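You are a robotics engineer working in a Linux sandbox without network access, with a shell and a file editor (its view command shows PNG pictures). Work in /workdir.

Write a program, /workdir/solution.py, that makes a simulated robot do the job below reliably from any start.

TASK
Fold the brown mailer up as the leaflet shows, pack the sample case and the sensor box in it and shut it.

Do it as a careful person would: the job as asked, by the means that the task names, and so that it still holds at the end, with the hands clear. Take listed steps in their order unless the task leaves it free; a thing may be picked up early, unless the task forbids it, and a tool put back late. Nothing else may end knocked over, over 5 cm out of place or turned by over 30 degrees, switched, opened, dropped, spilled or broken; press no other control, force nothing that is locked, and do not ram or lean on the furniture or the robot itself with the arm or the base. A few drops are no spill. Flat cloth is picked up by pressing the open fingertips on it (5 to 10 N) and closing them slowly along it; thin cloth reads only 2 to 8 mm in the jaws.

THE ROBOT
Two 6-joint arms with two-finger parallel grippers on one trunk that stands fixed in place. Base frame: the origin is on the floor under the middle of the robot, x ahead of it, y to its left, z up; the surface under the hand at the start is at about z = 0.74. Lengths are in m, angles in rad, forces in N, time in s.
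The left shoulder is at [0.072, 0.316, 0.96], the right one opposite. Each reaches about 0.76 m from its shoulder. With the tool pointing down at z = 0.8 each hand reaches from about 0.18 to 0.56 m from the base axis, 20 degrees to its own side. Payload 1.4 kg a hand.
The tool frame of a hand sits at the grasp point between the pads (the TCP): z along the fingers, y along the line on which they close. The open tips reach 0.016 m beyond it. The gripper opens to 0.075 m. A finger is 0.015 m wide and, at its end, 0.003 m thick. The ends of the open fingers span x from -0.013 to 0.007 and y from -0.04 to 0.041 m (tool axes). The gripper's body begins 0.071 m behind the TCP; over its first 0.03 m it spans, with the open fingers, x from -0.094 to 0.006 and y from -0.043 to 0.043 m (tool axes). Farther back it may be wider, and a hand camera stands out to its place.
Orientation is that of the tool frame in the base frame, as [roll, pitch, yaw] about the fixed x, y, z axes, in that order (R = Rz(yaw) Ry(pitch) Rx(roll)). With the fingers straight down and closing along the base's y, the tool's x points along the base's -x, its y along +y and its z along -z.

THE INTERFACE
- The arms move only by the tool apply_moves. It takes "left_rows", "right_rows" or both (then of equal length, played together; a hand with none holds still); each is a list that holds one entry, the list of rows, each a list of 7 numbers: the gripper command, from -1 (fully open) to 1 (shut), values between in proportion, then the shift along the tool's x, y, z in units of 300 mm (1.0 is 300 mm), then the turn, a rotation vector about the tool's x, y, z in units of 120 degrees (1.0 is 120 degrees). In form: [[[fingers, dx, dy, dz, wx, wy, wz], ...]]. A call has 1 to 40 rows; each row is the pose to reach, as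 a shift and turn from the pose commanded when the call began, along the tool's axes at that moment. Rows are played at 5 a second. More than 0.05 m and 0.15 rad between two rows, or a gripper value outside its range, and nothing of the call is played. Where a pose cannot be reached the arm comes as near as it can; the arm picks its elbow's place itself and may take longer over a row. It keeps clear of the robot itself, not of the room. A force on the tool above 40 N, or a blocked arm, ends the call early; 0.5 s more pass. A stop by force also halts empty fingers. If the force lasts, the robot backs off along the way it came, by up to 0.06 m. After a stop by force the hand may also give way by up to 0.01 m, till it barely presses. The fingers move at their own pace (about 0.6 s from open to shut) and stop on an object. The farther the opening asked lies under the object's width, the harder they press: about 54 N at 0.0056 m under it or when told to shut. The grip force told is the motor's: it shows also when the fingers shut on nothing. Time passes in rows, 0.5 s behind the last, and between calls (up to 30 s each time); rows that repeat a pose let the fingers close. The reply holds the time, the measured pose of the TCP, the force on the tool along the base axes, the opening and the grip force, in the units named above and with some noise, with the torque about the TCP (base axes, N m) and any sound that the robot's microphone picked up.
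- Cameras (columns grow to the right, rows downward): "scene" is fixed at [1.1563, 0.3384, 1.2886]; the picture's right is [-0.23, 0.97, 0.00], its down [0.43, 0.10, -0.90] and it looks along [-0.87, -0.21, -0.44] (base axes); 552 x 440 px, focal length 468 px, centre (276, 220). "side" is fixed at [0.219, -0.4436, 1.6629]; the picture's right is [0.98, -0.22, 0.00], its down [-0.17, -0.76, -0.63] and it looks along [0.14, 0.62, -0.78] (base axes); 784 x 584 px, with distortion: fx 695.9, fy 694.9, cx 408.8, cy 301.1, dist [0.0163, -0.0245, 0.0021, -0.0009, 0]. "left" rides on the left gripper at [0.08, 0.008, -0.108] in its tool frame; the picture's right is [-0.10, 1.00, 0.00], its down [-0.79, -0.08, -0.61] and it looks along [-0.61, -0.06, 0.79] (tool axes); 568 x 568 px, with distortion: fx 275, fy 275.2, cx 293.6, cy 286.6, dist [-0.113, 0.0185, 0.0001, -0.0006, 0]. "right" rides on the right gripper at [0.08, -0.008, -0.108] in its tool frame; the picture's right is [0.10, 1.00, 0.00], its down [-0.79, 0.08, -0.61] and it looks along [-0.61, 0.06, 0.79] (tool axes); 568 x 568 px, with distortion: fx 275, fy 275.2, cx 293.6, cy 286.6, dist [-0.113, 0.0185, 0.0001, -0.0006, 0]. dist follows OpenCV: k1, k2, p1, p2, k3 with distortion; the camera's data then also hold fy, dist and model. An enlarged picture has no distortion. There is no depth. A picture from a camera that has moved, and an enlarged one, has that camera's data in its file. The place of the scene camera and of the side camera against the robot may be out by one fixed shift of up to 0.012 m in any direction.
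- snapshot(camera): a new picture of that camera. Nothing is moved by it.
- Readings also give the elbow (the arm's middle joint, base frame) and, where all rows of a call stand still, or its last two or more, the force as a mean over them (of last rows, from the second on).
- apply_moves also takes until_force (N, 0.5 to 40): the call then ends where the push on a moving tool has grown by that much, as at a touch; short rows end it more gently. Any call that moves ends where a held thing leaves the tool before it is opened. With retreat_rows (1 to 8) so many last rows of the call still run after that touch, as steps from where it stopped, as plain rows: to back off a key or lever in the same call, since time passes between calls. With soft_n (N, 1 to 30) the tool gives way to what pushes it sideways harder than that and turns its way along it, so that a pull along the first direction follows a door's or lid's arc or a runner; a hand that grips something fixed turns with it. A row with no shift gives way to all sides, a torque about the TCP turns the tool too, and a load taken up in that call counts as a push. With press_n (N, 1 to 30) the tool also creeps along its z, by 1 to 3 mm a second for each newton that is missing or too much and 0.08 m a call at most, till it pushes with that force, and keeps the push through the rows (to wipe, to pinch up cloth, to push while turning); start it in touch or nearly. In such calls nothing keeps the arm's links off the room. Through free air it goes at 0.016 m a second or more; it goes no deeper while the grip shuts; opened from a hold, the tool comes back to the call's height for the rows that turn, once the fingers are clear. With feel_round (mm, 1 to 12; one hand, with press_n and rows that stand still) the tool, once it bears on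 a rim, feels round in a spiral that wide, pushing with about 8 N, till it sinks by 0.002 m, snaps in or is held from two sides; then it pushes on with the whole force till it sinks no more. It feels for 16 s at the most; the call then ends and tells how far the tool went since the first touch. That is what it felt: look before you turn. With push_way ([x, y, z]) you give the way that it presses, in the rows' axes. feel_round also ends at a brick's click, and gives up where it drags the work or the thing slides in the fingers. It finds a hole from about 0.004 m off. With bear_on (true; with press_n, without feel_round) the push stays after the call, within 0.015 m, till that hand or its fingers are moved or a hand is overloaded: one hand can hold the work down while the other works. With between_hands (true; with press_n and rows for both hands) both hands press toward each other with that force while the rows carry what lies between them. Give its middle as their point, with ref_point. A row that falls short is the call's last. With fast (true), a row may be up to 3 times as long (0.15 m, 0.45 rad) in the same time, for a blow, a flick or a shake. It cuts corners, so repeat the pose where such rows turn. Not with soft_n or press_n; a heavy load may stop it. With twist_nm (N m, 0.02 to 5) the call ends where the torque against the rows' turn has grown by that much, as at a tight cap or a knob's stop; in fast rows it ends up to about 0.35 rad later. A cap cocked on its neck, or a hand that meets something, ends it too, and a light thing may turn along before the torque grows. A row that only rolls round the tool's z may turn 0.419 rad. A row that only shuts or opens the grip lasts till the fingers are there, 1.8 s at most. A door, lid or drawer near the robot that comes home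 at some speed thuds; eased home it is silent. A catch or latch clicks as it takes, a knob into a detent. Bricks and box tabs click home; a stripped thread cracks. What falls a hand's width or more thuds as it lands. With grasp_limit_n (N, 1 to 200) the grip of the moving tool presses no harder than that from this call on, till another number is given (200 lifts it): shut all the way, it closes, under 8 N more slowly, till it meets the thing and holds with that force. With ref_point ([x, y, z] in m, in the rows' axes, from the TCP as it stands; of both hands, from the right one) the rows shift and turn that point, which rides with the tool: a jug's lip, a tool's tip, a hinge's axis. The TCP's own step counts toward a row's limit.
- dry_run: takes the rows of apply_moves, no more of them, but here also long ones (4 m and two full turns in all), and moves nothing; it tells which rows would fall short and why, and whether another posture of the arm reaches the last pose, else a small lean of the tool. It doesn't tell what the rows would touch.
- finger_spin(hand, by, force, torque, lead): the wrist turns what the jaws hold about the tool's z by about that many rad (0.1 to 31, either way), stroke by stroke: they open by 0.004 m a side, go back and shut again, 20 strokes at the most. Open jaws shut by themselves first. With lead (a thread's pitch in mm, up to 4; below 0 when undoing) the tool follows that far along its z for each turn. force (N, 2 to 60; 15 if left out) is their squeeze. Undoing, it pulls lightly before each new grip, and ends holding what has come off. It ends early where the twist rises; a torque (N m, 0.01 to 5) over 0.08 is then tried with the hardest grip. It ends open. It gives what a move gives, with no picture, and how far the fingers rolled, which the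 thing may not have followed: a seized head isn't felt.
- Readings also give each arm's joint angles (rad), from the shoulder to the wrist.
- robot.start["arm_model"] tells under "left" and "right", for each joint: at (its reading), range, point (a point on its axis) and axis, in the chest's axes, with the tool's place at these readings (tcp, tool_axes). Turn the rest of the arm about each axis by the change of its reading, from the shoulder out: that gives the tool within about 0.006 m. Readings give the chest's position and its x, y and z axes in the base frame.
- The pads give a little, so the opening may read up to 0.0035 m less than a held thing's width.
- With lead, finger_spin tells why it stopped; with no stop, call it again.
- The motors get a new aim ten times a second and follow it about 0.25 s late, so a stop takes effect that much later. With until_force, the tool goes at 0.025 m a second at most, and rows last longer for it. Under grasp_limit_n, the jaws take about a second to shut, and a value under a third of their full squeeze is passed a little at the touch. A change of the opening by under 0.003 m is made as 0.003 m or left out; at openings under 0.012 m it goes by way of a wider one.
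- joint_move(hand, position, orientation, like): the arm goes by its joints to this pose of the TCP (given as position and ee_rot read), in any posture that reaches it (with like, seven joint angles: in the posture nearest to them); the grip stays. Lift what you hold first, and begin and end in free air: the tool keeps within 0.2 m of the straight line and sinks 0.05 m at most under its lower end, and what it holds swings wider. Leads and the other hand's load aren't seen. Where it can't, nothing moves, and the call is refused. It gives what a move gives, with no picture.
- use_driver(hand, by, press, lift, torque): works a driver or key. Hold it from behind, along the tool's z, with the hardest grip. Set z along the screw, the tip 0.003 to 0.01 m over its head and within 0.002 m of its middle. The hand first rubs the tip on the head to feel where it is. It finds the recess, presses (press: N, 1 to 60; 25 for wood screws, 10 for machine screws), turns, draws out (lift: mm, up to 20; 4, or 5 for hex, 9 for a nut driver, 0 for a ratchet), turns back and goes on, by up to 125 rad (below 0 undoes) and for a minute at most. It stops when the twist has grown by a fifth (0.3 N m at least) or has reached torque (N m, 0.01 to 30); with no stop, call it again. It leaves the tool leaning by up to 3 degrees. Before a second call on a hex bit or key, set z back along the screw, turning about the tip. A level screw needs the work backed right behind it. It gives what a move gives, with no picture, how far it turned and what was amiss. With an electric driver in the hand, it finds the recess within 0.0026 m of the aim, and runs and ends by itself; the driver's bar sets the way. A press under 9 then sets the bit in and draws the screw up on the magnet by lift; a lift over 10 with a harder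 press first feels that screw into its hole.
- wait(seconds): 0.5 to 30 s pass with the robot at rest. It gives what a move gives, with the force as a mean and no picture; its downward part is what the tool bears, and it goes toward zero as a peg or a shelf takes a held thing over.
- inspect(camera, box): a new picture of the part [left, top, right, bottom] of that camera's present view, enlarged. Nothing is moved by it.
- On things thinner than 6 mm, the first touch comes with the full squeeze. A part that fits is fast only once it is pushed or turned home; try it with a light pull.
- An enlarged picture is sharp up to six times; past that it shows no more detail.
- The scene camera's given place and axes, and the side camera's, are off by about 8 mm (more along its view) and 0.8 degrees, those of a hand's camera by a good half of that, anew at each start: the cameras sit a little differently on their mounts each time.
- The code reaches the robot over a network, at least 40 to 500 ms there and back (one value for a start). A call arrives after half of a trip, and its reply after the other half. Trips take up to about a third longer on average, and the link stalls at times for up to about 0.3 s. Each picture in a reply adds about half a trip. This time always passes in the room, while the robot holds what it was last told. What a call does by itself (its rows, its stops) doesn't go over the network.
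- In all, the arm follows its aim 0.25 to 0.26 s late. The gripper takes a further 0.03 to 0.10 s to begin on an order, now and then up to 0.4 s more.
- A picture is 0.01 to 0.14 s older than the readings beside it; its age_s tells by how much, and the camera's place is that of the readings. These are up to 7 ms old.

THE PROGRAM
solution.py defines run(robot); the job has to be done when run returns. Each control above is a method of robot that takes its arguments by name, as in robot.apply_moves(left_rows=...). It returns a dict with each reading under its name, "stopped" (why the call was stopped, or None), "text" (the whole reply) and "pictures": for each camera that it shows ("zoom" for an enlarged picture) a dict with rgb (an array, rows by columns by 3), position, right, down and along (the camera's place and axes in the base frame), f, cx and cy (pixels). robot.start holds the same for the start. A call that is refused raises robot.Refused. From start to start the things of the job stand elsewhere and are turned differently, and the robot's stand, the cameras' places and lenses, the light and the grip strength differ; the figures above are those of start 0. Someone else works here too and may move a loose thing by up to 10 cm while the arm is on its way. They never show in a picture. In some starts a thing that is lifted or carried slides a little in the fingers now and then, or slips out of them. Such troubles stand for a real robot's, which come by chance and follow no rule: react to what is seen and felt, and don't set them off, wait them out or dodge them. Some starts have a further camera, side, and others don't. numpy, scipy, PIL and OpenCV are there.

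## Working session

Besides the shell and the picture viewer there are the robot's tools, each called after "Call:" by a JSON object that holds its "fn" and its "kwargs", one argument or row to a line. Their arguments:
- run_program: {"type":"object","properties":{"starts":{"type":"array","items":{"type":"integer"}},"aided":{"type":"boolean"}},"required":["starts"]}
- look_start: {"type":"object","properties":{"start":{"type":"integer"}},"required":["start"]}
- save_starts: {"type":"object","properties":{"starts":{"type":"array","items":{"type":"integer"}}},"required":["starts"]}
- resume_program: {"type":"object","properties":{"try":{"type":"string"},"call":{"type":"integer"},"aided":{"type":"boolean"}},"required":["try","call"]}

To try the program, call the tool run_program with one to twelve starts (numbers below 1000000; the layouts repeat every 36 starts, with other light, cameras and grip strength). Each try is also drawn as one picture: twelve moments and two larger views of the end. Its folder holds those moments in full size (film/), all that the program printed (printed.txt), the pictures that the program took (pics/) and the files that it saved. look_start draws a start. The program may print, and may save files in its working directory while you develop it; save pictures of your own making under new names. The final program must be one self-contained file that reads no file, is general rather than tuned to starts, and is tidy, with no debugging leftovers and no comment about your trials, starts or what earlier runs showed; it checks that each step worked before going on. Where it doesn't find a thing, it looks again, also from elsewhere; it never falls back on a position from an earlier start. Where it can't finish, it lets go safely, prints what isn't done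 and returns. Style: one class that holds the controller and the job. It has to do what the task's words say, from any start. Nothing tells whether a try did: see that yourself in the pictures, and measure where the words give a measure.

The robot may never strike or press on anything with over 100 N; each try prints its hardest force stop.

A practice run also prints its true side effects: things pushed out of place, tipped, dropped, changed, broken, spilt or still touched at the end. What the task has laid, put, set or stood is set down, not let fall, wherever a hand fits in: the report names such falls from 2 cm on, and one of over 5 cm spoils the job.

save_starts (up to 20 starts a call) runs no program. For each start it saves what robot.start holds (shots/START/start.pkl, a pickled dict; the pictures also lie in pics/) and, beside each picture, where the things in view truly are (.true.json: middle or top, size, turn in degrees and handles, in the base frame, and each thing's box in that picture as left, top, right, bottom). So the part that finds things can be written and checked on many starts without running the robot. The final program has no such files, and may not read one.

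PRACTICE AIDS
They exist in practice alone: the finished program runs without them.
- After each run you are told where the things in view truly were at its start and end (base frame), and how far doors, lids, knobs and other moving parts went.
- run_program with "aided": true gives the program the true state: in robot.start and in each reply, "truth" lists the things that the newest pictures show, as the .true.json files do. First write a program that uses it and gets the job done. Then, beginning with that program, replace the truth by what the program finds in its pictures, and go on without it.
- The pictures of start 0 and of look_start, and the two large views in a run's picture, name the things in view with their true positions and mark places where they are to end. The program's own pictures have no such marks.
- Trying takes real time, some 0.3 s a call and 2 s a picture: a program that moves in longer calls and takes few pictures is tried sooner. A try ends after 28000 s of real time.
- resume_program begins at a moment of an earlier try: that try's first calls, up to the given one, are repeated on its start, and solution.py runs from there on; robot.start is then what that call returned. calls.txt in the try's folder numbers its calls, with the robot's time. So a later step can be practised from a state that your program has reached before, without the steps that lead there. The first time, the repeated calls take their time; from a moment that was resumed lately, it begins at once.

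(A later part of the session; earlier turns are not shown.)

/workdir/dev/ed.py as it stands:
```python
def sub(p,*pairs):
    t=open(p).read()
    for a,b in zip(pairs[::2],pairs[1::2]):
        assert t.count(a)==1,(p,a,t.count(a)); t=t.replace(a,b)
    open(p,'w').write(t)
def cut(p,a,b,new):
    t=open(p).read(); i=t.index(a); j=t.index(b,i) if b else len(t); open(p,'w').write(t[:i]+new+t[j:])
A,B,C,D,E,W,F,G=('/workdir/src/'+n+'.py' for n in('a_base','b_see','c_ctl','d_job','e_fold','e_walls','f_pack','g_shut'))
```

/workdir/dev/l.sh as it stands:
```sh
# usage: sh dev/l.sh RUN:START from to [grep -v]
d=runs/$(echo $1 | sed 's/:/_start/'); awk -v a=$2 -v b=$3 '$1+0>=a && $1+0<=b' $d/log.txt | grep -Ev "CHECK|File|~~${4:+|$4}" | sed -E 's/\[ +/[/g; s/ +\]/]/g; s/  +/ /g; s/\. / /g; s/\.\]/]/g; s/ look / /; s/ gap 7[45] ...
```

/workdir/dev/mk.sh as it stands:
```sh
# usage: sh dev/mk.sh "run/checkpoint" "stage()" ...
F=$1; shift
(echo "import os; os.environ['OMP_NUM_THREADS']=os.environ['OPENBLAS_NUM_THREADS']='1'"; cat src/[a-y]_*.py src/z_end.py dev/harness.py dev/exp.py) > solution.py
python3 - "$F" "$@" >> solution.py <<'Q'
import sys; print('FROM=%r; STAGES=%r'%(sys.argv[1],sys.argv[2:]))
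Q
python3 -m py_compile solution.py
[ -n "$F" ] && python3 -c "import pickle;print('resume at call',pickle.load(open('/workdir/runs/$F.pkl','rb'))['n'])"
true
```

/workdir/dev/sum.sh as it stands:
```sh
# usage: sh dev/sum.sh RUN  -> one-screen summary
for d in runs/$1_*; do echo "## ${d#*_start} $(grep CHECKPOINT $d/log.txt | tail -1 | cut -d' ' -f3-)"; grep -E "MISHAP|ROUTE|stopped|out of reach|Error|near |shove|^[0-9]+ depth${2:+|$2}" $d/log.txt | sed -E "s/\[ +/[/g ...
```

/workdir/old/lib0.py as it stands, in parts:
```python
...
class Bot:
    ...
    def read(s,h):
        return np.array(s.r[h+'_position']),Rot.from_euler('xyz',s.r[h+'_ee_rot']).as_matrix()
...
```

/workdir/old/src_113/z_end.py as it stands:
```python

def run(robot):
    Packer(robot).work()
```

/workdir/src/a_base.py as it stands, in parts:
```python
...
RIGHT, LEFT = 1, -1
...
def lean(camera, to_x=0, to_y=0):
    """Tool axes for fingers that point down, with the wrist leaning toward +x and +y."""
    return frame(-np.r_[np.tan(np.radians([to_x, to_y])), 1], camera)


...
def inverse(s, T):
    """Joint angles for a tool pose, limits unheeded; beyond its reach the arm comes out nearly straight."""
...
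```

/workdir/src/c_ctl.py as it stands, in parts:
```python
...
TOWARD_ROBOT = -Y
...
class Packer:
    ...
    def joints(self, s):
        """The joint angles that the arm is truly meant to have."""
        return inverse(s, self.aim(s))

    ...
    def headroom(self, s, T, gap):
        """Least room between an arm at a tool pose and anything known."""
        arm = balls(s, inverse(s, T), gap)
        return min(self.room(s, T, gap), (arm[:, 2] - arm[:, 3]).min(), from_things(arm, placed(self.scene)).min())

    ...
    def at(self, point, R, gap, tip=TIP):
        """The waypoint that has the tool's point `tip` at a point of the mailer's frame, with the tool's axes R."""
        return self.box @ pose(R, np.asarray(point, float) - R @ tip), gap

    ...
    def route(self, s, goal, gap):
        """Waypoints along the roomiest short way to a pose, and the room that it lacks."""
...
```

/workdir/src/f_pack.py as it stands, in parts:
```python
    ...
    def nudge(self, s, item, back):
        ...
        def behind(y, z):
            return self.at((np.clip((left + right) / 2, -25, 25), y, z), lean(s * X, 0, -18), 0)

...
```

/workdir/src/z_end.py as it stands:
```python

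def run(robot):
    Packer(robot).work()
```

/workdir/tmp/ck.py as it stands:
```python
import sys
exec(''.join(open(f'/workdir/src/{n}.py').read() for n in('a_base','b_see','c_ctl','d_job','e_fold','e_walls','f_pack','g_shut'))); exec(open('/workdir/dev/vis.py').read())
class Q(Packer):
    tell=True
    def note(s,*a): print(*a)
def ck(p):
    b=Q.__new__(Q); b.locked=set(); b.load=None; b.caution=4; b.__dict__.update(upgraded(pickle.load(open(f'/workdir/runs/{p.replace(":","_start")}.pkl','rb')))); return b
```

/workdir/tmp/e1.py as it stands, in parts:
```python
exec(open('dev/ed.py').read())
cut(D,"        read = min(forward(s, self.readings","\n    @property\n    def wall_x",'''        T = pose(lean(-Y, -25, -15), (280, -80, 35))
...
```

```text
truly, at the end (base frame, m): brown mailer middle [0.404, -0.008, 0.741], turned -87.0 degrees; sample case middle [0.373, -0.01, 0.752], turned 92.0 degrees; brown mailer inside top [0.408, -0.007, 0.743], turned -87.0 degrees; sensor box middle [0.443, -0.015, 0.753], turned -86.0 degrees; brown mailer right wall top middle [0.41, -0.113, 0.806], turned to 93.7 degrees (shut 90.0, open 0.0); brown mailer left wall top middle [0.399, 0.097, 0.806], turned to 93.8 degrees (shut 90.0, open 0.0); brown mailer right outer wall middle [0.41, -0.116, 0.774], turned to 89.6 degrees (shut 90.0, open 0.0); brown mailer right lid wing middle [0.409, -0.105, 0.78], turned to 89.1 degrees (shut 90.0, open 0.0); brown mailer right inner wall middle [0.41, -0.109, 0.774], turned to 85.6 degrees (shut 90.0, open 0.0); brown mailer left outer wall middle [0.399, 0.101, 0.774], turned to 89.6 degrees (shut 90.0, open 0.0); brown mailer right back ear middle [0.446, -0.111, 0.772], turned to 89.6 degrees (shut 90.0, open 0.0); brown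 mailer left lid wing middle [0.399, 0.09, 0.78], turned to 89.1 degrees (shut 90.0, open 0.0); brown mailer left front ear middle [0.362, 0.095, 0.773], turned to 89.6 degrees (shut 90.0, open 0.0); brown mailer left inner wall middle [0.399, 0.094, 0.774], turned to 85.6 degrees (shut 90.0, open 0.0); brown mailer left back ear middle [0.435, 0.099, 0.772], turned to 89.6 degrees (shut 90.0, open 0.0); brown mailer lid middle [0.405, -0.008, 0.804], turned to 90.9 degrees (shut 90.0, open 0.0)
truly, parts that move: brown mailer right inner wall turns from 90 (shut) to 0 (open) degrees: 0 at the start, 0 to 110.2 on the way, 85.6 at the end; brown mailer right wall top turns from 90 (shut) to 0 (open) degrees: 0 at the start, 0 to 98.2 on the way, 93.7 at the end; brown mailer right outer wall turns from 90 (shut) to 0 (open) degrees: 0 at the start, 0 to 101.3 on the way, 89.6 at the end; brown mailer right front ear turns from 90 (shut) to 0 (open) degrees: -0 at the start, -0 to 132.2 on the way, 89.6 at the end; brown mailer left front ear turns from 90 (shut) to 0 (open) degrees: -0 at the start, -0 to 131.7 on the way, 89.6 at the end; brown mailer right back ear turns from 90 (shut) to 0 (open) degrees: 0 at the start, 0 to 129.5 on the way, 89.6 at the end; brown mailer front wall turns from 90 (shut) to 0 (open) degrees: 0 at the start, 0 to 92 on the way, 89.2 at the end; brown mailer left outer wall turns from 90 (shut) to 0 (open) degrees: 0 at the start, 0 to 101 on the way, 89.6 at the end
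The mailer is folded, packed and shut.

start 48: the program ran to its end; ended at 1033 s after 442 calls; force stops 0; side effects: none; picture: runs/121_start48/film.png
truly, at the start (base frame, m): brown mailer middle [0.394, 0.183, 0.741], turned -57.0 degrees; sample case middle [0.486, 0.523, 0.749], turned -7.0 degrees; brown mailer inside top [0.397, 0.186, 0.743], turned -57.0 degrees; sensor box middle [0.362, -0.11, 0.75], turned 92.0 degrees; brown mailer right front ear middle [0.386, 0.017, 0.741], turned to -0.0 degrees (shut 90.0, open 0.0); brown mailer front wall middle [0.311, 0.129, 0.741], turned to 0.0 degrees (shut 90.0, open 0.0); brown mailer right outer wall middle [0.471, 0.066, 0.741], turned to 0.0 degrees (shut 90.0, open 0.0); brown mailer right wall top middle [0.491, 0.036, 0.741], turned to 0.0 degrees (shut 90.0, open 0.0); brown mailer left inner wall middle [0.277, 0.361, 0.741], turned to 0.0 degrees (shut 90.0, open 0.0); brown mailer right inner wall middle [0.51, 0.006, 0.741], turned to 0.0 degrees (shut 90.0, open 0.0); brown mailer left front ear middle [0.238, 0.242, 0.741], turned to -0.0 degrees (shut 90.0, open 0.0); brown mailer left wall top middle [0.297, 0.331, 0.741], turned to 0.0 degrees (shut 90.0, open 0.0); brown mailer left outer wall middle [0.316, 0.301, 0.741], turned to 0.0 degrees (shut 90.0, open 0.0); brown mailer right back ear middle [0.55, 0.124, 0.741], turned to 0.0 degrees (shut 90.0, open 0.0); brown mailer left back ear middle [0.401, 0.35, 0.741], turned to 0.0 degrees (shut 90.0, open 0.0); brown mailer back wall middle [0.477, 0.238, 0.741], turned to -0.0 degrees (shut 90.0, open 0.0)
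truly, at the end (base frame, m): brown mailer middle [0.398, -0.006, 0.741], turned -87.0 degrees; sample case middle [0.371, -0.026, 0.752], turned -86.0 degrees; brown mailer inside top [0.402, -0.006, 0.743], turned -87.0 degrees; sensor box middle [0.437, -0.009, 0.753], turned -87.0 degrees; brown mailer right wall top middle [0.403, -0.111, 0.806], turned to 93.4 degrees (shut 90.0, open 0.0); brown mailer left wall top middle [0.393, 0.099, 0.806], turned to 92.9 degrees (shut 90.0, open 0.0); brown mailer right outer wall middle [0.403, -0.114, 0.774], turned to 89.6 degrees (shut 90.0, open 0.0); brown mailer right front ear middle [0.366, -0.113, 0.773], turned to 89.6 degrees (shut 90.0, open 0.0); brown mailer right lid wing middle [0.402, -0.103, 0.78], turned to 89.1 degrees (shut 90.0, open 0.0); brown mailer right inner wall middle [0.403, -0.107, 0.774], turned to 86.0 degrees (shut 90.0, open 0.0); brown mailer left outer wall middle [0.393, 0.103, 0.774], turned to 89.6 degrees (shut 90.0, open 0.0); brown mailer right back ear middle [0.439, -0.109, 0.772], turned to 89.6 degrees (shut 90.0, open 0.0); brown mailer left lid wing middle [0.393, 0.091, 0.78], turned to 89.1 degrees (shut 90.0, open 0.0); brown mailer left front ear middle [0.356, 0.097, 0.773], turned to 89.6 degrees (shut 90.0, open 0.0); brown mailer left inner wall middle [0.393, 0.095, 0.774], turned to 86.4 degrees (shut 90.0, open 0.0); brown mailer left back ear middle [0.429, 0.101, 0.772], turned to 89.6 degrees (shut 90.0, open 0.0)
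truly, parts that move: brown mailer right front ear turns from 90 (shut) to 0 (open) degrees: -0 at the start, -0 to 129.7 on the way, 89.6 at the end; brown mailer front wall turns from 90 (shut) to 0 (open) degrees: 0 at the start, -0.5 to 92 on the way, 89.2 at the end; brown mailer right outer wall turns from 90 (shut) to 0 (open) degrees: 0 at the start, 0 to 101.2 on the way, 89.6 at the end; brown mailer right wall top turns from 90 (shut) to 0 (open) degrees: 0 at the start, 0 to 96.3 on the way, 93.4 at the end; brown mailer left inner wall turns from 90 (shut) to 0 (open) degrees: 0 at the start, 0 to 110 on the way, 86.4 at the end; brown mailer right inner wall turns from 90 (shut) to 0 (open) degrees: 0 at the start, 0 to 110.5 on the way, 86 at the end; brown mailer left front ear turns from 90 (shut) to 0 (open) degrees: -0 at the start, -0 to 132.5 on the way, 89.6 at the end; brown mailer left wall top turns from 90 (shut) to 0 (open) degrees: 0 at the start, 0 to 99.1 on the way, 92.9 at the end
Trying again to pack the things: the sample case does not come to lie in its place.
The mailer is folded, packed and shut.

start 50: the program ran to its end; ended at 950 s after 420 calls; force stops 0; side effects: none; picture: runs/121_start50/film.png
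truly, at the start (base frame, m): brown mailer middle [0.366, 0.078, 0.741], turned -94.0 degrees; sample case middle [0.484, 0.337, 0.749], turned -36.0 degrees; brown mailer inside top [0.37, 0.078, 0.743], turned -94.0 degrees; sensor box middle [0.458, -0.275, 0.75], turned -55.0 degrees; brown mailer left inner wall middle [0.382, 0.29, 0.741], turned to 0.0 degrees (shut 90.0, open 0.0); brown mailer left wall top middle [0.379, 0.255, 0.741], turned to 0.0 degrees (shut 90.0, open 0.0); brown mailer left front ear middle [0.278, 0.22, 0.741], turned to -0.0 degrees (shut 90.0, open 0.0); brown mailer left outer wall middle [0.376, 0.219, 0.741], turned to 0.0 degrees (shut 90.0, open 0.0); brown mailer right inner wall middle [0.349, -0.133, 0.741], turned to 0.0 degrees (shut 90.0, open 0.0); brown mailer right wall top middle [0.352, -0.098, 0.741], turned to 0.0 degrees (shut 90.0, open 0.0); brown mailer left back ear middle [0.473, 0.205, 0.741], turned to 0.0 degrees (shut 90.0, open 0.0)
truly, at the end (base frame, m): brown mailer middle [0.401, -0.004, 0.741], turned -88.0 degrees; sample case middle [0.37, -0.007, 0.752], turned -88.0 degrees; brown mailer inside top [0.405, -0.004, 0.743], turned -88.0 degrees; sensor box middle [0.438, -0.012, 0.753], turned 93.0 degrees; brown mailer right wall top middle [0.404, -0.109, 0.806], turned to 93.9 degrees (shut 90.0, open 0.0); brown mailer left wall top middle [0.397, 0.101, 0.806], turned to 93.7 degrees (shut 90.0, open 0.0); brown mailer right outer wall middle [0.405, -0.113, 0.774], turned to 89.6 degrees (shut 90.0, open 0.0); brown mailer right front ear middle [0.367, -0.111, 0.773], turned to 89.6 degrees (shut 90.0, open 0.0); brown mailer right lid wing middle [0.404, -0.102, 0.78], turned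 to 89.1 degrees (shut 90.0, open 0.0); brown mailer left outer wall middle [0.397, 0.104, 0.774], turned to 89.6 degrees (shut 90.0, open 0.0); brown mailer right inner wall middle [0.404, -0.106, 0.774], turned to 85.5 degrees (shut 90.0, open 0.0); brown mailer left front ear middle [0.36, 0.099, 0.773], turned to 89.6 degrees (shut 90.0, open 0.0); brown mailer left lid wing middle [0.397, 0.093, 0.78], turned to 89.1 degrees (shut 90.0, open 0.0); brown mailer left inner wall middle [0.397, 0.097, 0.774], turned to 85.7 degrees (shut 90.0, open 0.0); brown mailer right back ear middle [0.44, -0.108, 0.772], turned to 89.6 degrees (shut 90.0, open 0.0); brown mailer left back ear middle [0.433, 0.102, 0.772], turned to 89.6 degrees (shut 90.0, open 0.0)
truly, parts that move: brown mailer left inner wall turns from 90 (shut) to 0 (open) degrees: 0 at the start, 0 to 109.7 on the way, 85.7 at the end; brown mailer left wall top turns from 90 (shut) to 0 (open) degrees: 0 at the start, 0 to 99.5 on the way, 93.7 at the end; brown mailer left front ear turns from 90 (shut) to 0 (open) degrees: -0 at the start, -0 to 131 on the way, 89.6 at the end; brown mailer left outer wall turns from 90 (shut) to 0 (open) degrees: 0 at the start, 0 to 101.8 on the way, 89.6 at the end; brown mailer right inner wall turns from 90 (shut) to 0 (open) degrees: 0 at the start, 0 to 110.7 on the way, 85.5 at the end; brown mailer right wall top turns from 90 (shut) to 0 (open) degrees: 0 at the start, 0 to 97.7 on the way, 93.9 at the end; brown mailer left back ear turns from 90 (shut) to 0 (open) degrees: 0 at the start, 0 to 127.1 on the way, 89.6 at the end; brown mailer right outer wall turns from 90 (shut) to 0 (open) degrees: 0 at the start, 0 to 101.2 on the way, 89.6 at the end
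The mailer is folded, packed and shut.

start 51: the program ran to its end; ended at 883 s after 399 calls; force stops 0; side effects: none; picture: runs/121_start51/film.png
truly, at the start (base frame, m): brown mailer middle [0.351, -0.065, 0.741], turned -79.0 degrees; sample case middle [0.529, 0.374, 0.749], turned -117.0 degrees; brown mailer inside top [0.355, -0.065, 0.743], turned -79.0 degrees; sensor box middle [0.582, -0.263, 0.75], turned 125.0 degrees; brown mailer right inner wall middle [0.392, -0.273, 0.741], turned to 0.0 degrees (shut 90.0, open 0.0); brown mailer right front ear middle [0.281, -0.217, 0.741], turned to -0.0 degrees (shut 90.0, open 0.0); brown mailer right wall top middle [0.385, -0.239, 0.741], turned to 0.0 degrees (shut 90.0, open 0.0); brown mailer left inner wall middle [0.309, 0.143, 0.741], turned to 0.0 degrees (shut 90.0, open 0.0); brown mailer right outer wall middle [0.378, -0.204, 0.741], turned to 0.0 degrees (shut 90.0, open 0.0); brown mailer left wall top middle [0.316, 0.108, 0.741], turned to 0.0 degrees (shut 90.0, open 0.0)
truly, at the end (base frame, m): brown mailer middle [0.397, -0.007, 0.741], turned -86.0 degrees; sample case middle [0.368, -0.01, 0.752], turned 93.0 degrees; brown mailer inside top [0.401, -0.006, 0.743], turned -86.0 degrees; sensor box middle [0.435, -0.007, 0.753], turned -87.0 degrees; brown mailer right wall top middle [0.404, -0.112, 0.806], turned to 93.0 degrees (shut 90.0, open 0.0); brown mailer left wall top middle [0.39, 0.098, 0.806], turned to 93.0 degrees (shut 90.0, open 0.0); brown mailer right outer wall middle [0.404, -0.115, 0.774], turned to 89.6 degrees (shut 90.0, open 0.0); brown mailer right front ear middle [0.367, -0.114, 0.773], turned to 89.6 degrees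 (shut 90.0, open 0.0); brown mailer right lid wing middle [0.403, -0.104, 0.78], turned to 89.1 degrees (shut 90.0, open 0.0); brown mailer right inner wall middle [0.404, -0.108, 0.774], turned to 86.3 degrees (shut 90.0, open 0.0); brown mailer left outer wall middle [0.39, 0.102, 0.774], turned to 89.6 degrees (shut 90.0, open 0.0); brown mailer right back ear middle [0.44, -0.109, 0.772], turned to 89.6 degrees (shut 90.0, open 0.0); brown mailer left lid wing middle [0.391, 0.09, 0.78], turned to 89.1 degrees (shut 90.0, open 0.0); brown mailer left inner wall middle [0.391, 0.094, 0.774], turned to 86.4 degrees (shut 90.0, open 0.0); brown mailer left front ear middle [0.353, 0.096, 0.773], turned to 89.6 degrees (shut 90.0, open 0.0); brown mailer left back ear middle [0.426, 0.101, 0.772], turned to 89.6 degrees (shut 90.0, open 0.0)
truly, parts that move: brown mailer right inner wall turns from 90 (shut) to 0 (open) degrees: 0 at the start, 0 to 110.5 on the way, 86.3 at the end; brown mailer right front ear turns from 90 (shut) to 0 (open) degrees: -0 at the start, -0 to 133.3 on the way, 89.6 at the end; brown mailer right wall top turns from 90 (shut) to 0 (open) degrees: 0 at the start, 0 to 98.8 on the way, 93 at the end; brown mailer left inner wall turns from 90 (shut) to 0 (open) degrees: 0 at the start, 0 to 109.9 on the way, 86.4 at the end; brown mailer right outer wall turns from 90 (shut) to 0 (open) degrees: 0 at the start, 0 to 101.2 on the way, 89.6 at the end; brown mailer left wall top turns from 90 (shut) to 0 (open) degrees: 0 at the start, 0 to 99.1 on the way, 93 at the end; brown mailer right back ear turns from 90 (shut) to 0 (open) degrees: 0 at the start, 0 to 130.6 on the way, 89.6 at the end; brown mailer front wall turns from 90 (shut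) to 0 (open) degrees: 0 at the start, 0 to 92 on the way, 89.2 at the end
The mailer is folded, packed and shut.

start 52: the program ran to its end; ended at 849 s after 417 calls; force stops 0; side effects: none; picture: runs/121_start52/film.png
truly, at the start (base frame, m): brown mailer middle [0.299, 0.048, 0.741], turned -110.0 degrees; sample case middle [0.491, 0.4, 0.749], turned -96.0 degrees; brown mailer inside top [0.302, 0.046, 0.743], turned -110.0 degrees; sensor box middle [0.321, -0.29, 0.75], turned 92.0 degrees; brown mailer right outer wall middle [0.25, -0.084, 0.741], turned to 0.0 degrees (shut 90.0, open 0.0); brown mailer right wall top middle [0.237, -0.118, 0.741], turned to 0.0 degrees (shut 90.0, open 0.0); brown mailer right front ear middle [0.16, -0.044, 0.741], turned to -0.0 degrees (shut 90.0, open 0.0); brown mailer right back ear middle [0.343, -0.113, 0.741], turned to 0.0 degrees (shut 90.0, open 0.0); brown mailer right inner wall middle [0.225, -0.151, 0.741], turned to 0.0 degrees (shut 90.0, open 0.0); brown mailer front wall middle [0.206, 0.082, 0.741], turned to 0.0 degrees (shut 90.0, open 0.0); brown mailer back wall middle [0.392, 0.013, 0.741], turned to -0.0 degrees (shut 90.0, open 0.0); brown mailer right lid wing middle [0.442, -0.135, 0.741], turned to 0.0 degrees (shut 90.0, open 0.0); brown mailer lid middle [0.483, -0.021, 0.741], turned to -0.0 degrees (shut 90.0, open 0.0); brown mailer left outer wall middle [0.348, 0.18, 0.741], turned to 0.0 degrees (shut 90.0, open 0.0); brown mailer left front ear middle [0.254, 0.208, 0.741], turned to -0.0 degrees (shut 90.0, open 0.0); brown mailer left back ear middle [0.437, 0.14, 0.741], turned to 0.0 degrees (shut 90.0, open 0.0)
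truly, at the end (base frame, m): brown mailer middle [0.402, -0.004, 0.741], turned -89.0 degrees; sample case middle [0.37, -0.007, 0.752], turned 91.0 degrees; brown mailer inside top [0.406, -0.004, 0.743], turned -89.0 degrees; sensor box middle [0.439, -0.01, 0.753], turned -89.0 degrees; brown mailer right wall top middle [0.403, -0.109, 0.806], turned to 93.4 degrees (shut 90.0, open 0.0); brown mailer left wall top middle [0.4, 0.101, 0.806], turned to 93.6 degrees (shut 90.0, open 0.0); brown mailer right outer wall middle [0.403, -0.113, 0.774], turned to 89.6 degrees (shut 90.0, open 0.0); brown mailer right front ear middle [0.366, -0.11, 0.773], turned to 89.6 degrees (shut 90.0, open 0.0); brown mailer right lid wing middle [0.403, -0.101, 0.78], turned to 89.1 degrees (shut 90.0, open 0.0); brown mailer left outer wall middle [0.4, 0.104, 0.774], turned to 89.6 degrees (shut 90.0, open 0.0); brown mailer right inner wall middle [0.403, -0.105, 0.774], turned to 85.9 degrees (shut 90.0, open 0.0); brown mailer left front ear middle [0.363, 0.101, 0.773], turned to 89.6 degrees (shut 90.0, open 0.0); brown mailer left lid wing middle [0.4, 0.093, 0.78], turned to 89.1 degrees (shut 90.0, open 0.0); brown mailer left inner wall middle [0.4, 0.097, 0.774], turned to 85.7 degrees (shut 90.0, open 0.0); brown mailer right back ear middle [0.439, -0.109, 0.772], turned to 89.6 degrees (shut 90.0, open 0.0); brown mailer left back ear middle [0.436, 0.102, 0.772], turned to 89.6 degrees (shut 90.0, open 0.0)
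truly, parts that move: brown mailer right outer wall turns from 90 (shut) to 0 (open) degrees: 0 at the start, 0 to 101.1 on the way, 89.6 at the end; brown mailer right wall top turns from 90 (shut) to 0 (open) degrees: 0 at the start, 0 to 98.8 on the way, 93.4 at the end; brown mailer right front ear turns from 90 (shut) to 0 (open) degrees: -0 at the start, -0 to 134 on the way, 89.6 at the end; brown mailer right back ear turns from 90 (shut) to 0 (open) degrees: 0 at the start, 0 to 131.5 on the way, 89.6 at the end; brown mailer right inner wall turns from 90 (shut) to 0 (open) degrees: 0 at the start, 0 to 111.7 on the way, 85.9 at the end; brown mailer front wall turns from 90 (shut) to 0 (open) degrees: 0 at the start, 0 to 92 on the way, 89.2 at the end; brown mailer back wall turns from 90 (shut) to 0 (open) degrees: -0 at the start, -0 to 92 on the way, 91.2 at the end; brown mailer right lid wing turns from 90 (shut) to 0 (open) degrees: 0 at the start, -0.9 to 92.8 on the way, 89.1 at the end
The mailer is folded, packed and shut.

start 54: the program ran to its end; ended at 870 s after 407 calls; force stops 0; side effects: none; picture: runs/121_start54/film.png
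truly, at the start (base frame, m): brown mailer middle [0.331, 0.129, 0.741], turned -68.0 degrees; sample case middle [0.454, 0.472, 0.749], turned -155.0 degrees; brown mailer inside top [0.335, 0.13, 0.743], turned -68.0 degrees; sensor box middle [0.295, -0.271, 0.75], turned -157.0 degrees; brown mailer left inner wall middle [0.251, 0.325, 0.741], turned to 0.0 degrees (shut 90.0, open 0.0); brown mailer left wall top middle [0.264, 0.292, 0.741], turned to 0.0 degrees (shut 90.0, open 0.0); brown mailer right inner wall middle [0.412, -0.067, 0.741], turned to 0.0 degrees (shut 90.0, open 0.0); brown mailer left back ear middle [0.37, 0.291, 0.741], turned to 0.0 degrees (shut 90.0, open 0.0); brown mailer left outer wall middle [0.278, 0.259, 0.741], turned to 0.0 degrees (shut 90.0, open 0.0); brown mailer right front ear middle [0.292, -0.033, 0.741], turned to -0.0 degrees (shut 90.0, open 0.0); brown mailer right wall top middle [0.398, -0.035, 0.741], turned to 0.0 degrees (shut 90.0, open 0.0); brown mailer left lid wing middle [0.468, 0.316, 0.741], turned to 0.0 degrees (shut 90.0, open 0.0); brown mailer left front ear middle [0.19, 0.216, 0.741], turned to -0.0 degrees (shut 90.0, open 0.0); brown mailer right outer wall middle [0.385, -0.002, 0.741], turned to 0.0 degrees (shut 90.0, open 0.0)
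truly, at the end (base frame, m): brown mailer middle [0.4, -0.004, 0.741], turned -87.0 degrees; sample case middle [0.37, -0.008, 0.752], turned 93.0 degrees; brown mailer inside top [0.404, -0.004, 0.743], turned -87.0 degrees; sensor box middle [0.438, -0.006, 0.753], turned -87.0 degrees; brown mailer right wall top middle [0.405, -0.11, 0.806], turned to 93.9 degrees (shut 90.0, open 0.0); brown mailer left wall top middle [0.395, 0.101, 0.806], turned to 93.0 degrees (shut 90.0, open 0.0); brown mailer right outer wall middle [0.405, -0.113, 0.774], turned to 89.6 degrees (shut 90.0, open 0.0); brown mailer right front ear middle [0.368, -0.111, 0.773], turned to 89.6 degrees (shut 90.0, open 0.0); brown mailer right lid wing middle [0.404, -0.102, 0.78], turned to 89.1 degrees (shut 90.0, open 0.0); brown mailer right inner wall middle [0.404, -0.106, 0.774], turned to 85.5 degrees (shut 90.0, open 0.0); brown mailer left outer wall middle [0.395, 0.104, 0.774], turned to 89.6 degrees (shut 90.0, open 0.0); brown mailer left lid wing middle [0.395, 0.093, 0.78], turned to 89.1 degrees (shut 90.0, open 0.0); brown mailer left front ear middle [0.358, 0.099, 0.773], turned to 89.6 degrees (shut 90.0, open 0.0); brown mailer right back ear middle [0.441, -0.108, 0.772], turned to 89.6 degrees (shut 90.0, open 0.0); brown mailer left inner wall middle [0.395, 0.097, 0.774], turned to 86.4 degrees (shut 90.0, open 0.0); brown mailer left back ear middle [0.431, 0.102, 0.772], turned to 89.6 degrees (shut 90.0, open 0.0)
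truly, parts that move: brown mailer left inner wall turns from 90 (shut) to 0 (open) degrees: 0 at the start, 0 to 108 on the way, 86.4 at the end; brown mailer left wall top turns from 90 (shut) to 0 (open) degrees: 0 at the start, 0 to 99.3 on the way, 93 at the end; brown mailer right inner wall turns from 90 (shut) to 0 (open) degrees: 0 at the start, 0 to 104.9 on the way, 85.5 at the end; brown mailer left back ear turns from 90 (shut) to 0 (open) degrees: 0 at the start, 0 to 127.4 on the way, 89.6 at the end; brown mailer left outer wall turns from 90 (shut) to 0 (open) degrees: 0 at the start, 0 to 100.5 on the way, 89.6 at the end; brown mailer right front ear turns from 90 (shut) to 0 (open) degrees: -0 at the start, -0 to 132.2 on the way, 89.6 at the end; brown mailer right wall top turns from 90 (shut) to 0 (open) degrees: 0 at the start, 0 to 99.1 on the way, 93.9 at the end; brown mailer left lid wing turns from 90 (shut) to 0 (open) degrees: 0 at the start, 0 to 93.9 on the way, 89.1 at the end
The mailer is folded, packed and shut.

start 55: the program ran to its end; ended at 873 s after 410 calls; force stops 0; side effects: none; picture: runs/121_start55/film.png
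truly, at the start (base frame, m): brown mailer middle [0.351, 0.023, 0.741], turned -67.0 degrees; sample case middle [0.51, 0.386, 0.749], turned -137.0 degrees; brown mailer inside top [0.355, 0.024, 0.743], turned -67.0 degrees; sensor box middle [0.375, -0.35, 0.75], turned 68.0 degrees; brown mailer right front ear middle [0.316, -0.14, 0.741], turned to -0.0 degrees (shut 90.0, open 0.0); brown mailer right outer wall middle [0.408, -0.107, 0.741], turned to 0.0 degrees (shut 90.0, open 0.0); brown mailer front wall middle [0.261, -0.016, 0.741], turned to 0.0 degrees (shut 90.0, open 0.0); brown mailer right wall top middle [0.422, -0.139, 0.741], turned to 0.0 degrees (shut 90.0, open 0.0); brown mailer right inner wall middle [0.436, -0.172, 0.741], turned to 0.0 degrees (shut 90.0, open 0.0); brown mailer right back ear middle [0.495, -0.062, 0.741], turned to 0.0 degrees (shut 90.0, open 0.0); brown mailer back wall middle [0.442, 0.062, 0.741], turned to -0.0 degrees (shut 90.0, open 0.0); brown mailer left front ear middle [0.208, 0.108, 0.741], turned to -0.0 degrees (shut 90.0, open 0.0); brown mailer left outer wall middle [0.295, 0.152, 0.741], turned to 0.0 degrees (shut 90.0, open 0.0); brown mailer left inner wall middle [0.267, 0.217, 0.741], turned to 0.0 degrees (shut 90.0, open 0.0); brown mailer right lid wing middle [0.581, -0.01, 0.741], turned to 0.0 degrees (shut 90.0, open 0.0); brown mailer left wall top middle [0.281, 0.185, 0.741], turned to 0.0 degrees (shut 90.0, open 0.0)
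truly, at the end (base frame, m): brown mailer middle [0.398, -0.005, 0.741], turned -88.0 degrees; sample case middle [0.368, -0.007, 0.752], turned 93.0 degrees; brown mailer inside top [0.402, -0.005, 0.743], turned -88.0 degrees; sensor box middle [0.436, -0.01, 0.753], turned -86.0 degrees; brown mailer right wall top middle [0.403, -0.11, 0.806], turned to 93.1 degrees (shut 90.0, open 0.0); brown mailer left wall top middle [0.394, 0.1, 0.806], turned to 93.0 degrees (shut 90.0, open 0.0); brown mailer right outer wall middle [0.403, -0.113, 0.774], turned to 89.6 degrees (shut 90.0, open 0.0); brown mailer right front ear middle [0.366, -0.111, 0.773], turned to 89.6 degrees (shut 90.0, open 0.0); brown mailer right lid wing middle [0.402, -0.102, 0.78], turned to 89.1 degrees (shut 90.0, open 0.0); brown mailer right inner wall middle [0.402, -0.106, 0.774], turned to 86.3 degrees (shut 90.0, open 0.0); brown mailer left outer wall middle [0.394, 0.104, 0.774], turned to 89.6 degrees (shut 90.0, open 0.0); brown mailer left lid wing middle [0.394, 0.092, 0.78], turned to 89.1 degrees (shut 90.0, open 0.0); brown mailer right back ear middle [0.438, -0.108, 0.772], turned to 89.6 degrees (shut 90.0, open 0.0); brown mailer left front ear middle [0.357, 0.099, 0.773], turned to 89.6 degrees (shut 90.0, open 0.0); brown mailer left inner wall middle [0.394, 0.096, 0.774], turned to 86.4 degrees (shut 90.0, open 0.0); brown mailer left back ear middle [0.43, 0.102, 0.772], turned to 89.6 degrees (shut 90.0, open 0.0)
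truly, parts that move: brown mailer right front ear turns from 90 (shut) to 0 (open) degrees: -0 at the start, -0 to 130.5 on the way, 89.6 at the end; brown mailer right outer wall turns from 90 (shut) to 0 (open) degrees: 0 at the start, 0 to 100.7 on the way, 89.6 at the end; brown mailer front wall turns from 90 (shut) to 0 (open) degrees: 0 at the start, -0.1 to 92 on the way, 89.2 at the end; brown mailer right wall top turns from 90 (shut) to 0 (open) degrees: 0 at the start, 0 to 98.9 on the way, 93.1 at the end; brown mailer right inner wall turns from 90 (shut) to 0 (open) degrees: 0 at the start, 0 to 110 on the way, 86.3 at the end; brown mailer right back ear turns from 90 (shut) to 0 (open) degrees: 0 at the start, 0 to 131.5 on the way, 89.6 at the end; brown mailer back wall turns from 90 (shut) to 0 (open) degrees: -0 at the start, -0 to 92 on the way, 91.2 at the end; brown mailer left front ear turns from 90 (shut) to 0 (open) degrees: -0 at the start, -0 to 131.1 on the way, 89.6 at the end
The mailer is folded, packed and shut.
```

```bash
cd /workdir; sh dev/sum.sh 121 "choose|TIGHT" | grep -v depth | cut -c1-130; for d in runs/121_*; do grep -E "flap:|flap=" $d/log.txt | tail -1 | grep -o "flap[:=][0-9!]*" ; done | tr '\n' ' '
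```

```text
## 41 work t 926.8 real 1132 cpu 73
332 TIGHT [left] {limit: 9}
370 TIGHT [right] {limit: 9}
385 TIGHT [left] {limit: -1}
## 42 work t 849.3 real 1023 cpu 49
244 TIGHT [right] {limit: 9}
346 TIGHT [left] {limit: -1}
363 TIGHT [right] {limit: 9}
399 TIGHT [left] {limit: -1}
## 43 work t 866.2 real 1086 cpu 84
56 choose 12.41
56 choose 12.41
324 TIGHT [left] {limit: 9}
341 TIGHT [right] {limit: 9}
377 TIGHT [left] {limit: -1}
## 46 work t 959.7 real 1206 cpu 64
389 TIGHT [left] {limit: 9}
424 TIGHT [right, left] {body: 9}
441 TIGHT [left] {limit: 3}
## 47 work t 947.4 real 1120 cpu 68
369 TIGHT [right, left] {arms: 3}
383 TIGHT [left] {limit: 9}
397 TIGHT [right] {arms: 7}
398 TIGHT [right] {arms: 7}
399 TIGHT [right] {arms: 7}
400 TIGHT [right] {arms: 8}
## 48 work t 1031.5 real 1182 cpu 68
333 MISHAP the sample case does not come to lie in its place [pack, stow]
334 TIGHT [left] {limit: -1}
360 TIGHT [left] {limit: -1}
396 TIGHT [right] {limit: 9}
397 TIGHT [right] {limit: 9}
411 TIGHT [left] {limit: -1}
## 50 work t 947.8 real 1143 cpu 68
376 TIGHT [right] {limit: 9}
386 TIGHT [left] {limit: 9}
## 51 work t 881.4 real 1087 cpu 54
332 TIGHT [right] {limit: 9}
## 52 work t 847.9 real 1024 cpu 45
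350 TIGHT [right] {limit: 9}
379 TIGHT [left] {limit: 9}
381 TIGHT [left] {limit: 9}
## 54 work t 869.1 real 1090 cpu 73
323 TIGHT [left] {limit: 7}
371 TIGHT [left] {limit: 9}
376 TIGHT [left] {limit: -1}
## 55 work t 871.6 real 1050 cpu 56
343 TIGHT [right] {limit: 9}
374 TIGHT [left] {limit: 9}
## 72 work t 1081.4 real 1244 cpu 76
326 TIGHT [left] {limit: -1}
330 sensor box near [363. -300.7 331.6] 1.07
345 TIGHT [right] {limit: 9}
346 TIGHT [left] {limit: -1}
354 TIGHT [left] {limit: -1}
390 TIGHT [left] {limit: -1}
396 MISHAP the mailer is not where it was [shut, f, tuck, sight]
flap=90 flap=90 flap=90 flap=90 flap=90 flap=90 flap=90 flap=90 flap=90 flap=90 flap=90 flap=90 
```

View /workdir/runs/121_start48/film.png

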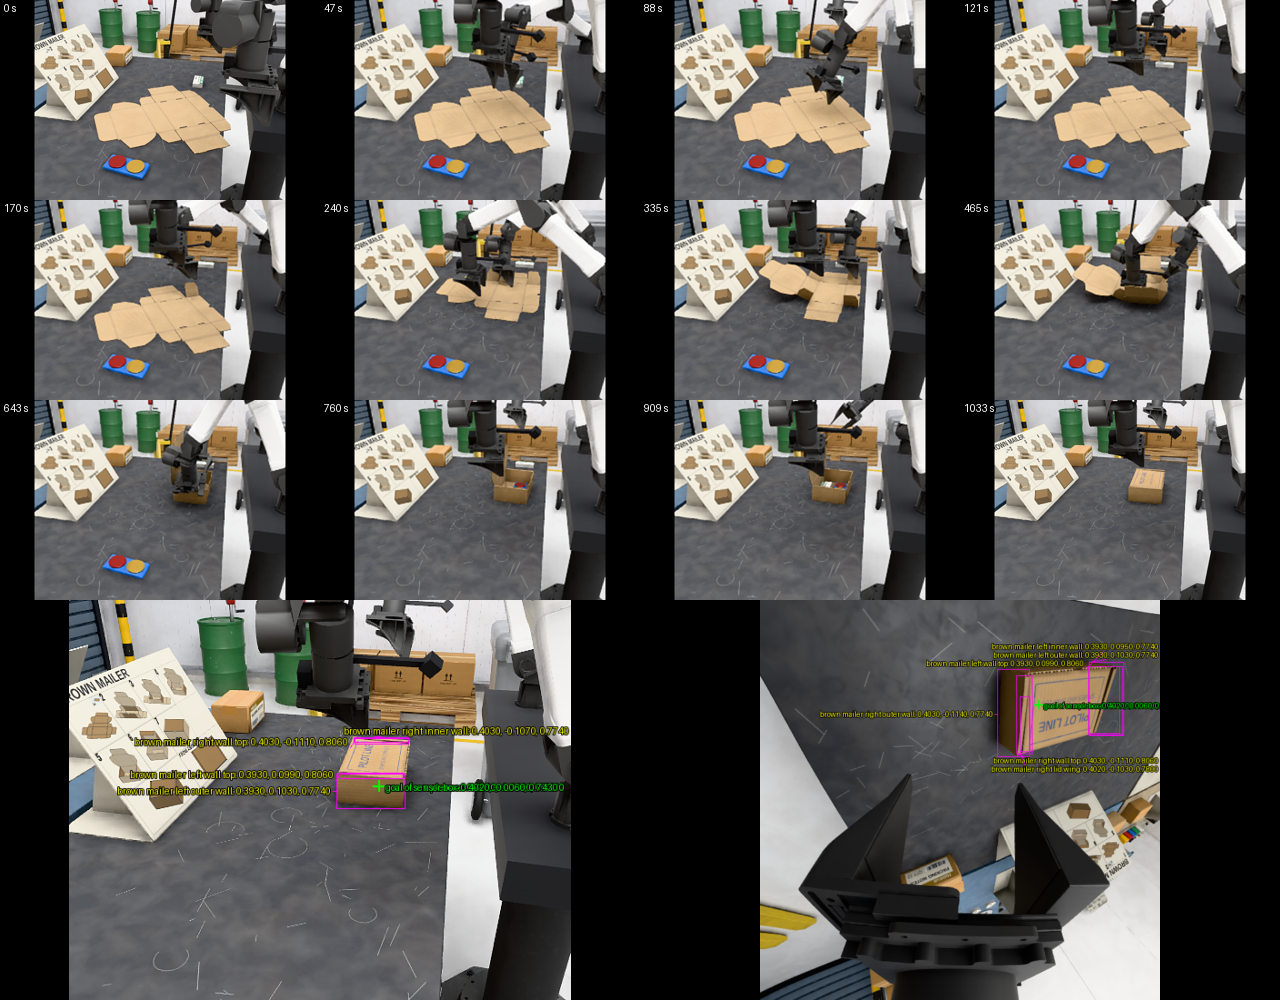

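```bash
cd /workdir && W=200 sh dev/l.sh 121:48 296 366 TIGHT | grep -E "sampl|nudg|down|grasp|MISH|case|drawn" | sed -E 's/ d\[[^]]*\]//; s/ box\[[^]]*\] e\[[^]]*\]//'; echo; W=180 sh dev/l.sh 121:72 384 430 TIGHT
```

```text
296 l 0.00 front=89(-) lr=94(-) li=86(-) sampl[484.9 522.5 -6.1](0.9)e[-1.1 -0.5 0.9]
298 grasp l err [-2.6 -2.2 -0.7] gap 55.9
303 down l err [-1.1 2 -5] gap 55.9
307 l 0.72 sampl[373.1 -28.5 -91.1](0.6)e[1.1 -1.5 0.9]
310 nudged l err [-0.7 10.7 4.2] gap 0.0
313 l 0.78 sampl[353.4 -32.5 -90.5](0.7)e[-0.6 -5.5 0.5]
317 nudged l err [0.3 8.5 3.9] gap 0.0 box[368 -9 -92]
320 l 0.75 sampl[349.4 -32.7 -92.9](0.7)e[-1.6 -5.7 -1.9]
323 nudged l err [2.4 8.6 4.8] gap 0.0
326 l 0.78 sampl[346.9 -32.8 -93.2](0.6)e[-3.1 -4.8 -1.2]
330 nudged l err [1.5 8 4.5] gap 0.0 box[367 -11 -93]
333 l 0.80 sampl[344.6 -33.2 -93.9](0.7)e[-3.4 -5.2 -1.9]
333 MISHAP the sample case does not come to lie in its place ['f', 'pack', 'stow']
353 r 0.86 sampl[345.3 -31.8 -93.4](0.7)e[-2.7 -3.8 -1.4] senso[353.6 -361.7 180.4](1.0)e[-1.4 2.3 0.4]
357 nudged l err [2.8 8.8 3.9] gap 0.0 box[367 -13 -94]
360 l 0.77 sampl[342.5 -32.8 -94.1](0.7)e[-4.5 -4.8 -2.1]
360 sample case [-36.5 -49.4] [83.9 7.4]
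365 grasp r err [1.5 -4 -2.8] gap 44.0

388 down r err [2.6 0.1 1.3] gap 0.0 lid:60 flap:56 rw:88
390 r 0.64 d[0.5 -1.6 0.1] box[405.9 3.6 -90.6] e[-1.1 2.6 0.4] lid=38(0.9) flap=55!47(0.5) lw=90!87(-)
390 == tuck
395 backed l err [-5.8 -1.3 -1.2] gap 0.0 box[398 -44 -101] flap:47 lw:86
396 r 0.12 d[0 0 0] box[405.9 3.6 -90.6] e[7.9 47.6 10.4] flap=55!47(-) lw=90!86(-)
396 MISHAP the mailer is not where it was ['shut', 'f', 'tuck', 'sight']
420 r 0.80 d[-0.4 -0 0.3] box[391.9 -53.6 -103.1] e[-2.1 0.4 -0.1] flap=46(0.9) rw=87(0.9) lw=87(-)
420 l 0.89 d[1 0.4 0.4] box[391.9 -52.8 -103.1] e[-2.1 1.2 -0.1] lid=38!35(0.9)
420 l 0.85 d[-0.4 -1.6 0.1] box[392.8 -53.4 -103.3] e[-1.2 0.6 -0.3] lid=38!35(0.9)
426 slid r err [0.1 6.7 -0.3] gap 0.0 box[407 0 -87]
430 r 0.75 d[2.6 -10.7 0.1] box[408.2 3.4 -88.5] e[1.2 3.4 -0.5]
```

```bash
cd /workdir && for d in runs/12[01]_*; do echo -n "${d#*start}: "; grep -E "nudged|sample case \[-" $d/log.txt | sed -E 's/ gap.*//; s/ +/ /g; s/^[0-9]+ (nudged l err|sample case)//' | head -3 | tr '\n' ' '; echo; done | cut -c1-120; python3 - <<'Q'
exec(open('tmp/ck.py').read())
b=ck('121:72/lower_lid390'); R=lean(TOWARD_ROBOT,-40); g=b.at((-140,105,60),R,0)
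path,lack=b.route(LEFT,*g); print(lack,len(path),[round(b.headroom(LEFT,T,gap)) for T,gap in path],np.degrees(b.joints(LEFT)).round(),np.degrees(b.motors[LEFT]).round(),np.degrees(inverse(LEFT,g[0])).round())
Q
sed -n 390,396p runs/121_start72/calls.txt
```

```text
104:  [-1.2 6.5 1.6]  [-58.6 -49.9] [62.4 8.2] 
38:  [2.3 7.9 1.6]  [-54.1 -49. ] [66.5 8.4] 
40:  [-1. 7.9 3.5]  [-59.4 -48. ] [61. 8.9] 
53:  [0.2 4.5 3.6]  [-55. -49.7] [65.7 7.7]  [-55.3 -49.1] [65.3 8.2] 
59:  [-0.2 6.7 2.2]  [-0.1 2.1 -1.4]  [-58.6 -54. ] [62.2 3.8] 
60:  [2.7 8.4 2.3]  [-53.9 -48.7] [66.9 9. ] 
63:  [0.5 6.8 1.7]  [-54.1 -48.5] [66.3 8.5] 
70:  [-4.9 8. 2.2]  [-1.1 4.7 -1. ]  [-60.7 -51.2] [60.1 6.4] 
41:  [0.9 7.7 2.1]  [ 2.2 3.5 -0.4]  [-55.8 -52.8] [65.3 5.6] 
42:  [-1.2 6.8 2.4]  [ 0.7 3.9 -1.7]  [-64.6 -52. ] [56.1 5.5] 
43:  [-0.6 5.2 0.9]  [-60.1 -50.6] [60.9 7.5] 
46:  [0.9 9.2 3.2]  [-3.2 6. 0.1]  [-53. -51.8] [67.6 5.5] 
47:  [-0. 8.1 2.1]  [0.7 2.2 0.1]  [-58.9 -51. ] [61.1 5. ] 
48:  [-0.7 10.7 4.2]  [0.3 8.5 3.9]  [2.4 8.6 4.8] 
50:  [-1.5 7.7 2.6]  [1.7 2.4 1. ]  [-57.6 -54.4] [63.6 4.4] 
51:  [-0.9 6.6 1.7]  [-59.4 -49.8] [61.5 8.1] 
52:  [0.6 9.2 1.3]  [-1.2 4.1 -1.7]  [-57. -52.7] [63.8 5.1] 
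54:  [-0.7 9.1 2.2]  [-2. 4.6 -0.4]  [-57.9 -52.6] [63.5 6.4] 
55:  [-0.9 6.5 2.5]  [ 0.8 3.8 -1.1]  [-58.5 -52.5] [62.3 5.4] 
72:  [-1.3 8. 2.5]  [-0.6 5.4 -1.1]  [-58.9 -51.2] [61.3 5.3] 
0 54 [40, 43, 45, 47, 46, 47, 46, 46, 49, 52, 54, 58, 62, 67, 76, 86, 85, 76, 67, 67, 68, 64, 67, 67, 72, 69, 75, 73, 78, 85, 91, 97, 103, 104, 102, 103, 101, 100, 100, 101, 106, 106, 107, 107, 108, 108, 109, 102, 90, 72, 56, 49, 43, 38] [ 45.  15. 174. -87. 133.   8.] [ 41.  16. 172. -82. 130.   9.] [ 5. 62. 58. 57. 50.  5.]
390 909.1 s snapshot
391 919.6 s apply_moves
392 924.4 s apply_moves
393 926.9 s apply_moves
394 928.4 s apply_moves
395 930.0 s apply_moves
396 930.4 s snapshot
```

```bash
cd /workdir && python3 - <<'Q'
exec(open('dev/ed.py').read())
sub(F,"y, z), lean(s * X, 0, -18), 0)","y, z), lean(s * X, 8 * s, -18), 0)")
Q
sh dev/mk.sh "" "work()"
```

```text
(no output)
```

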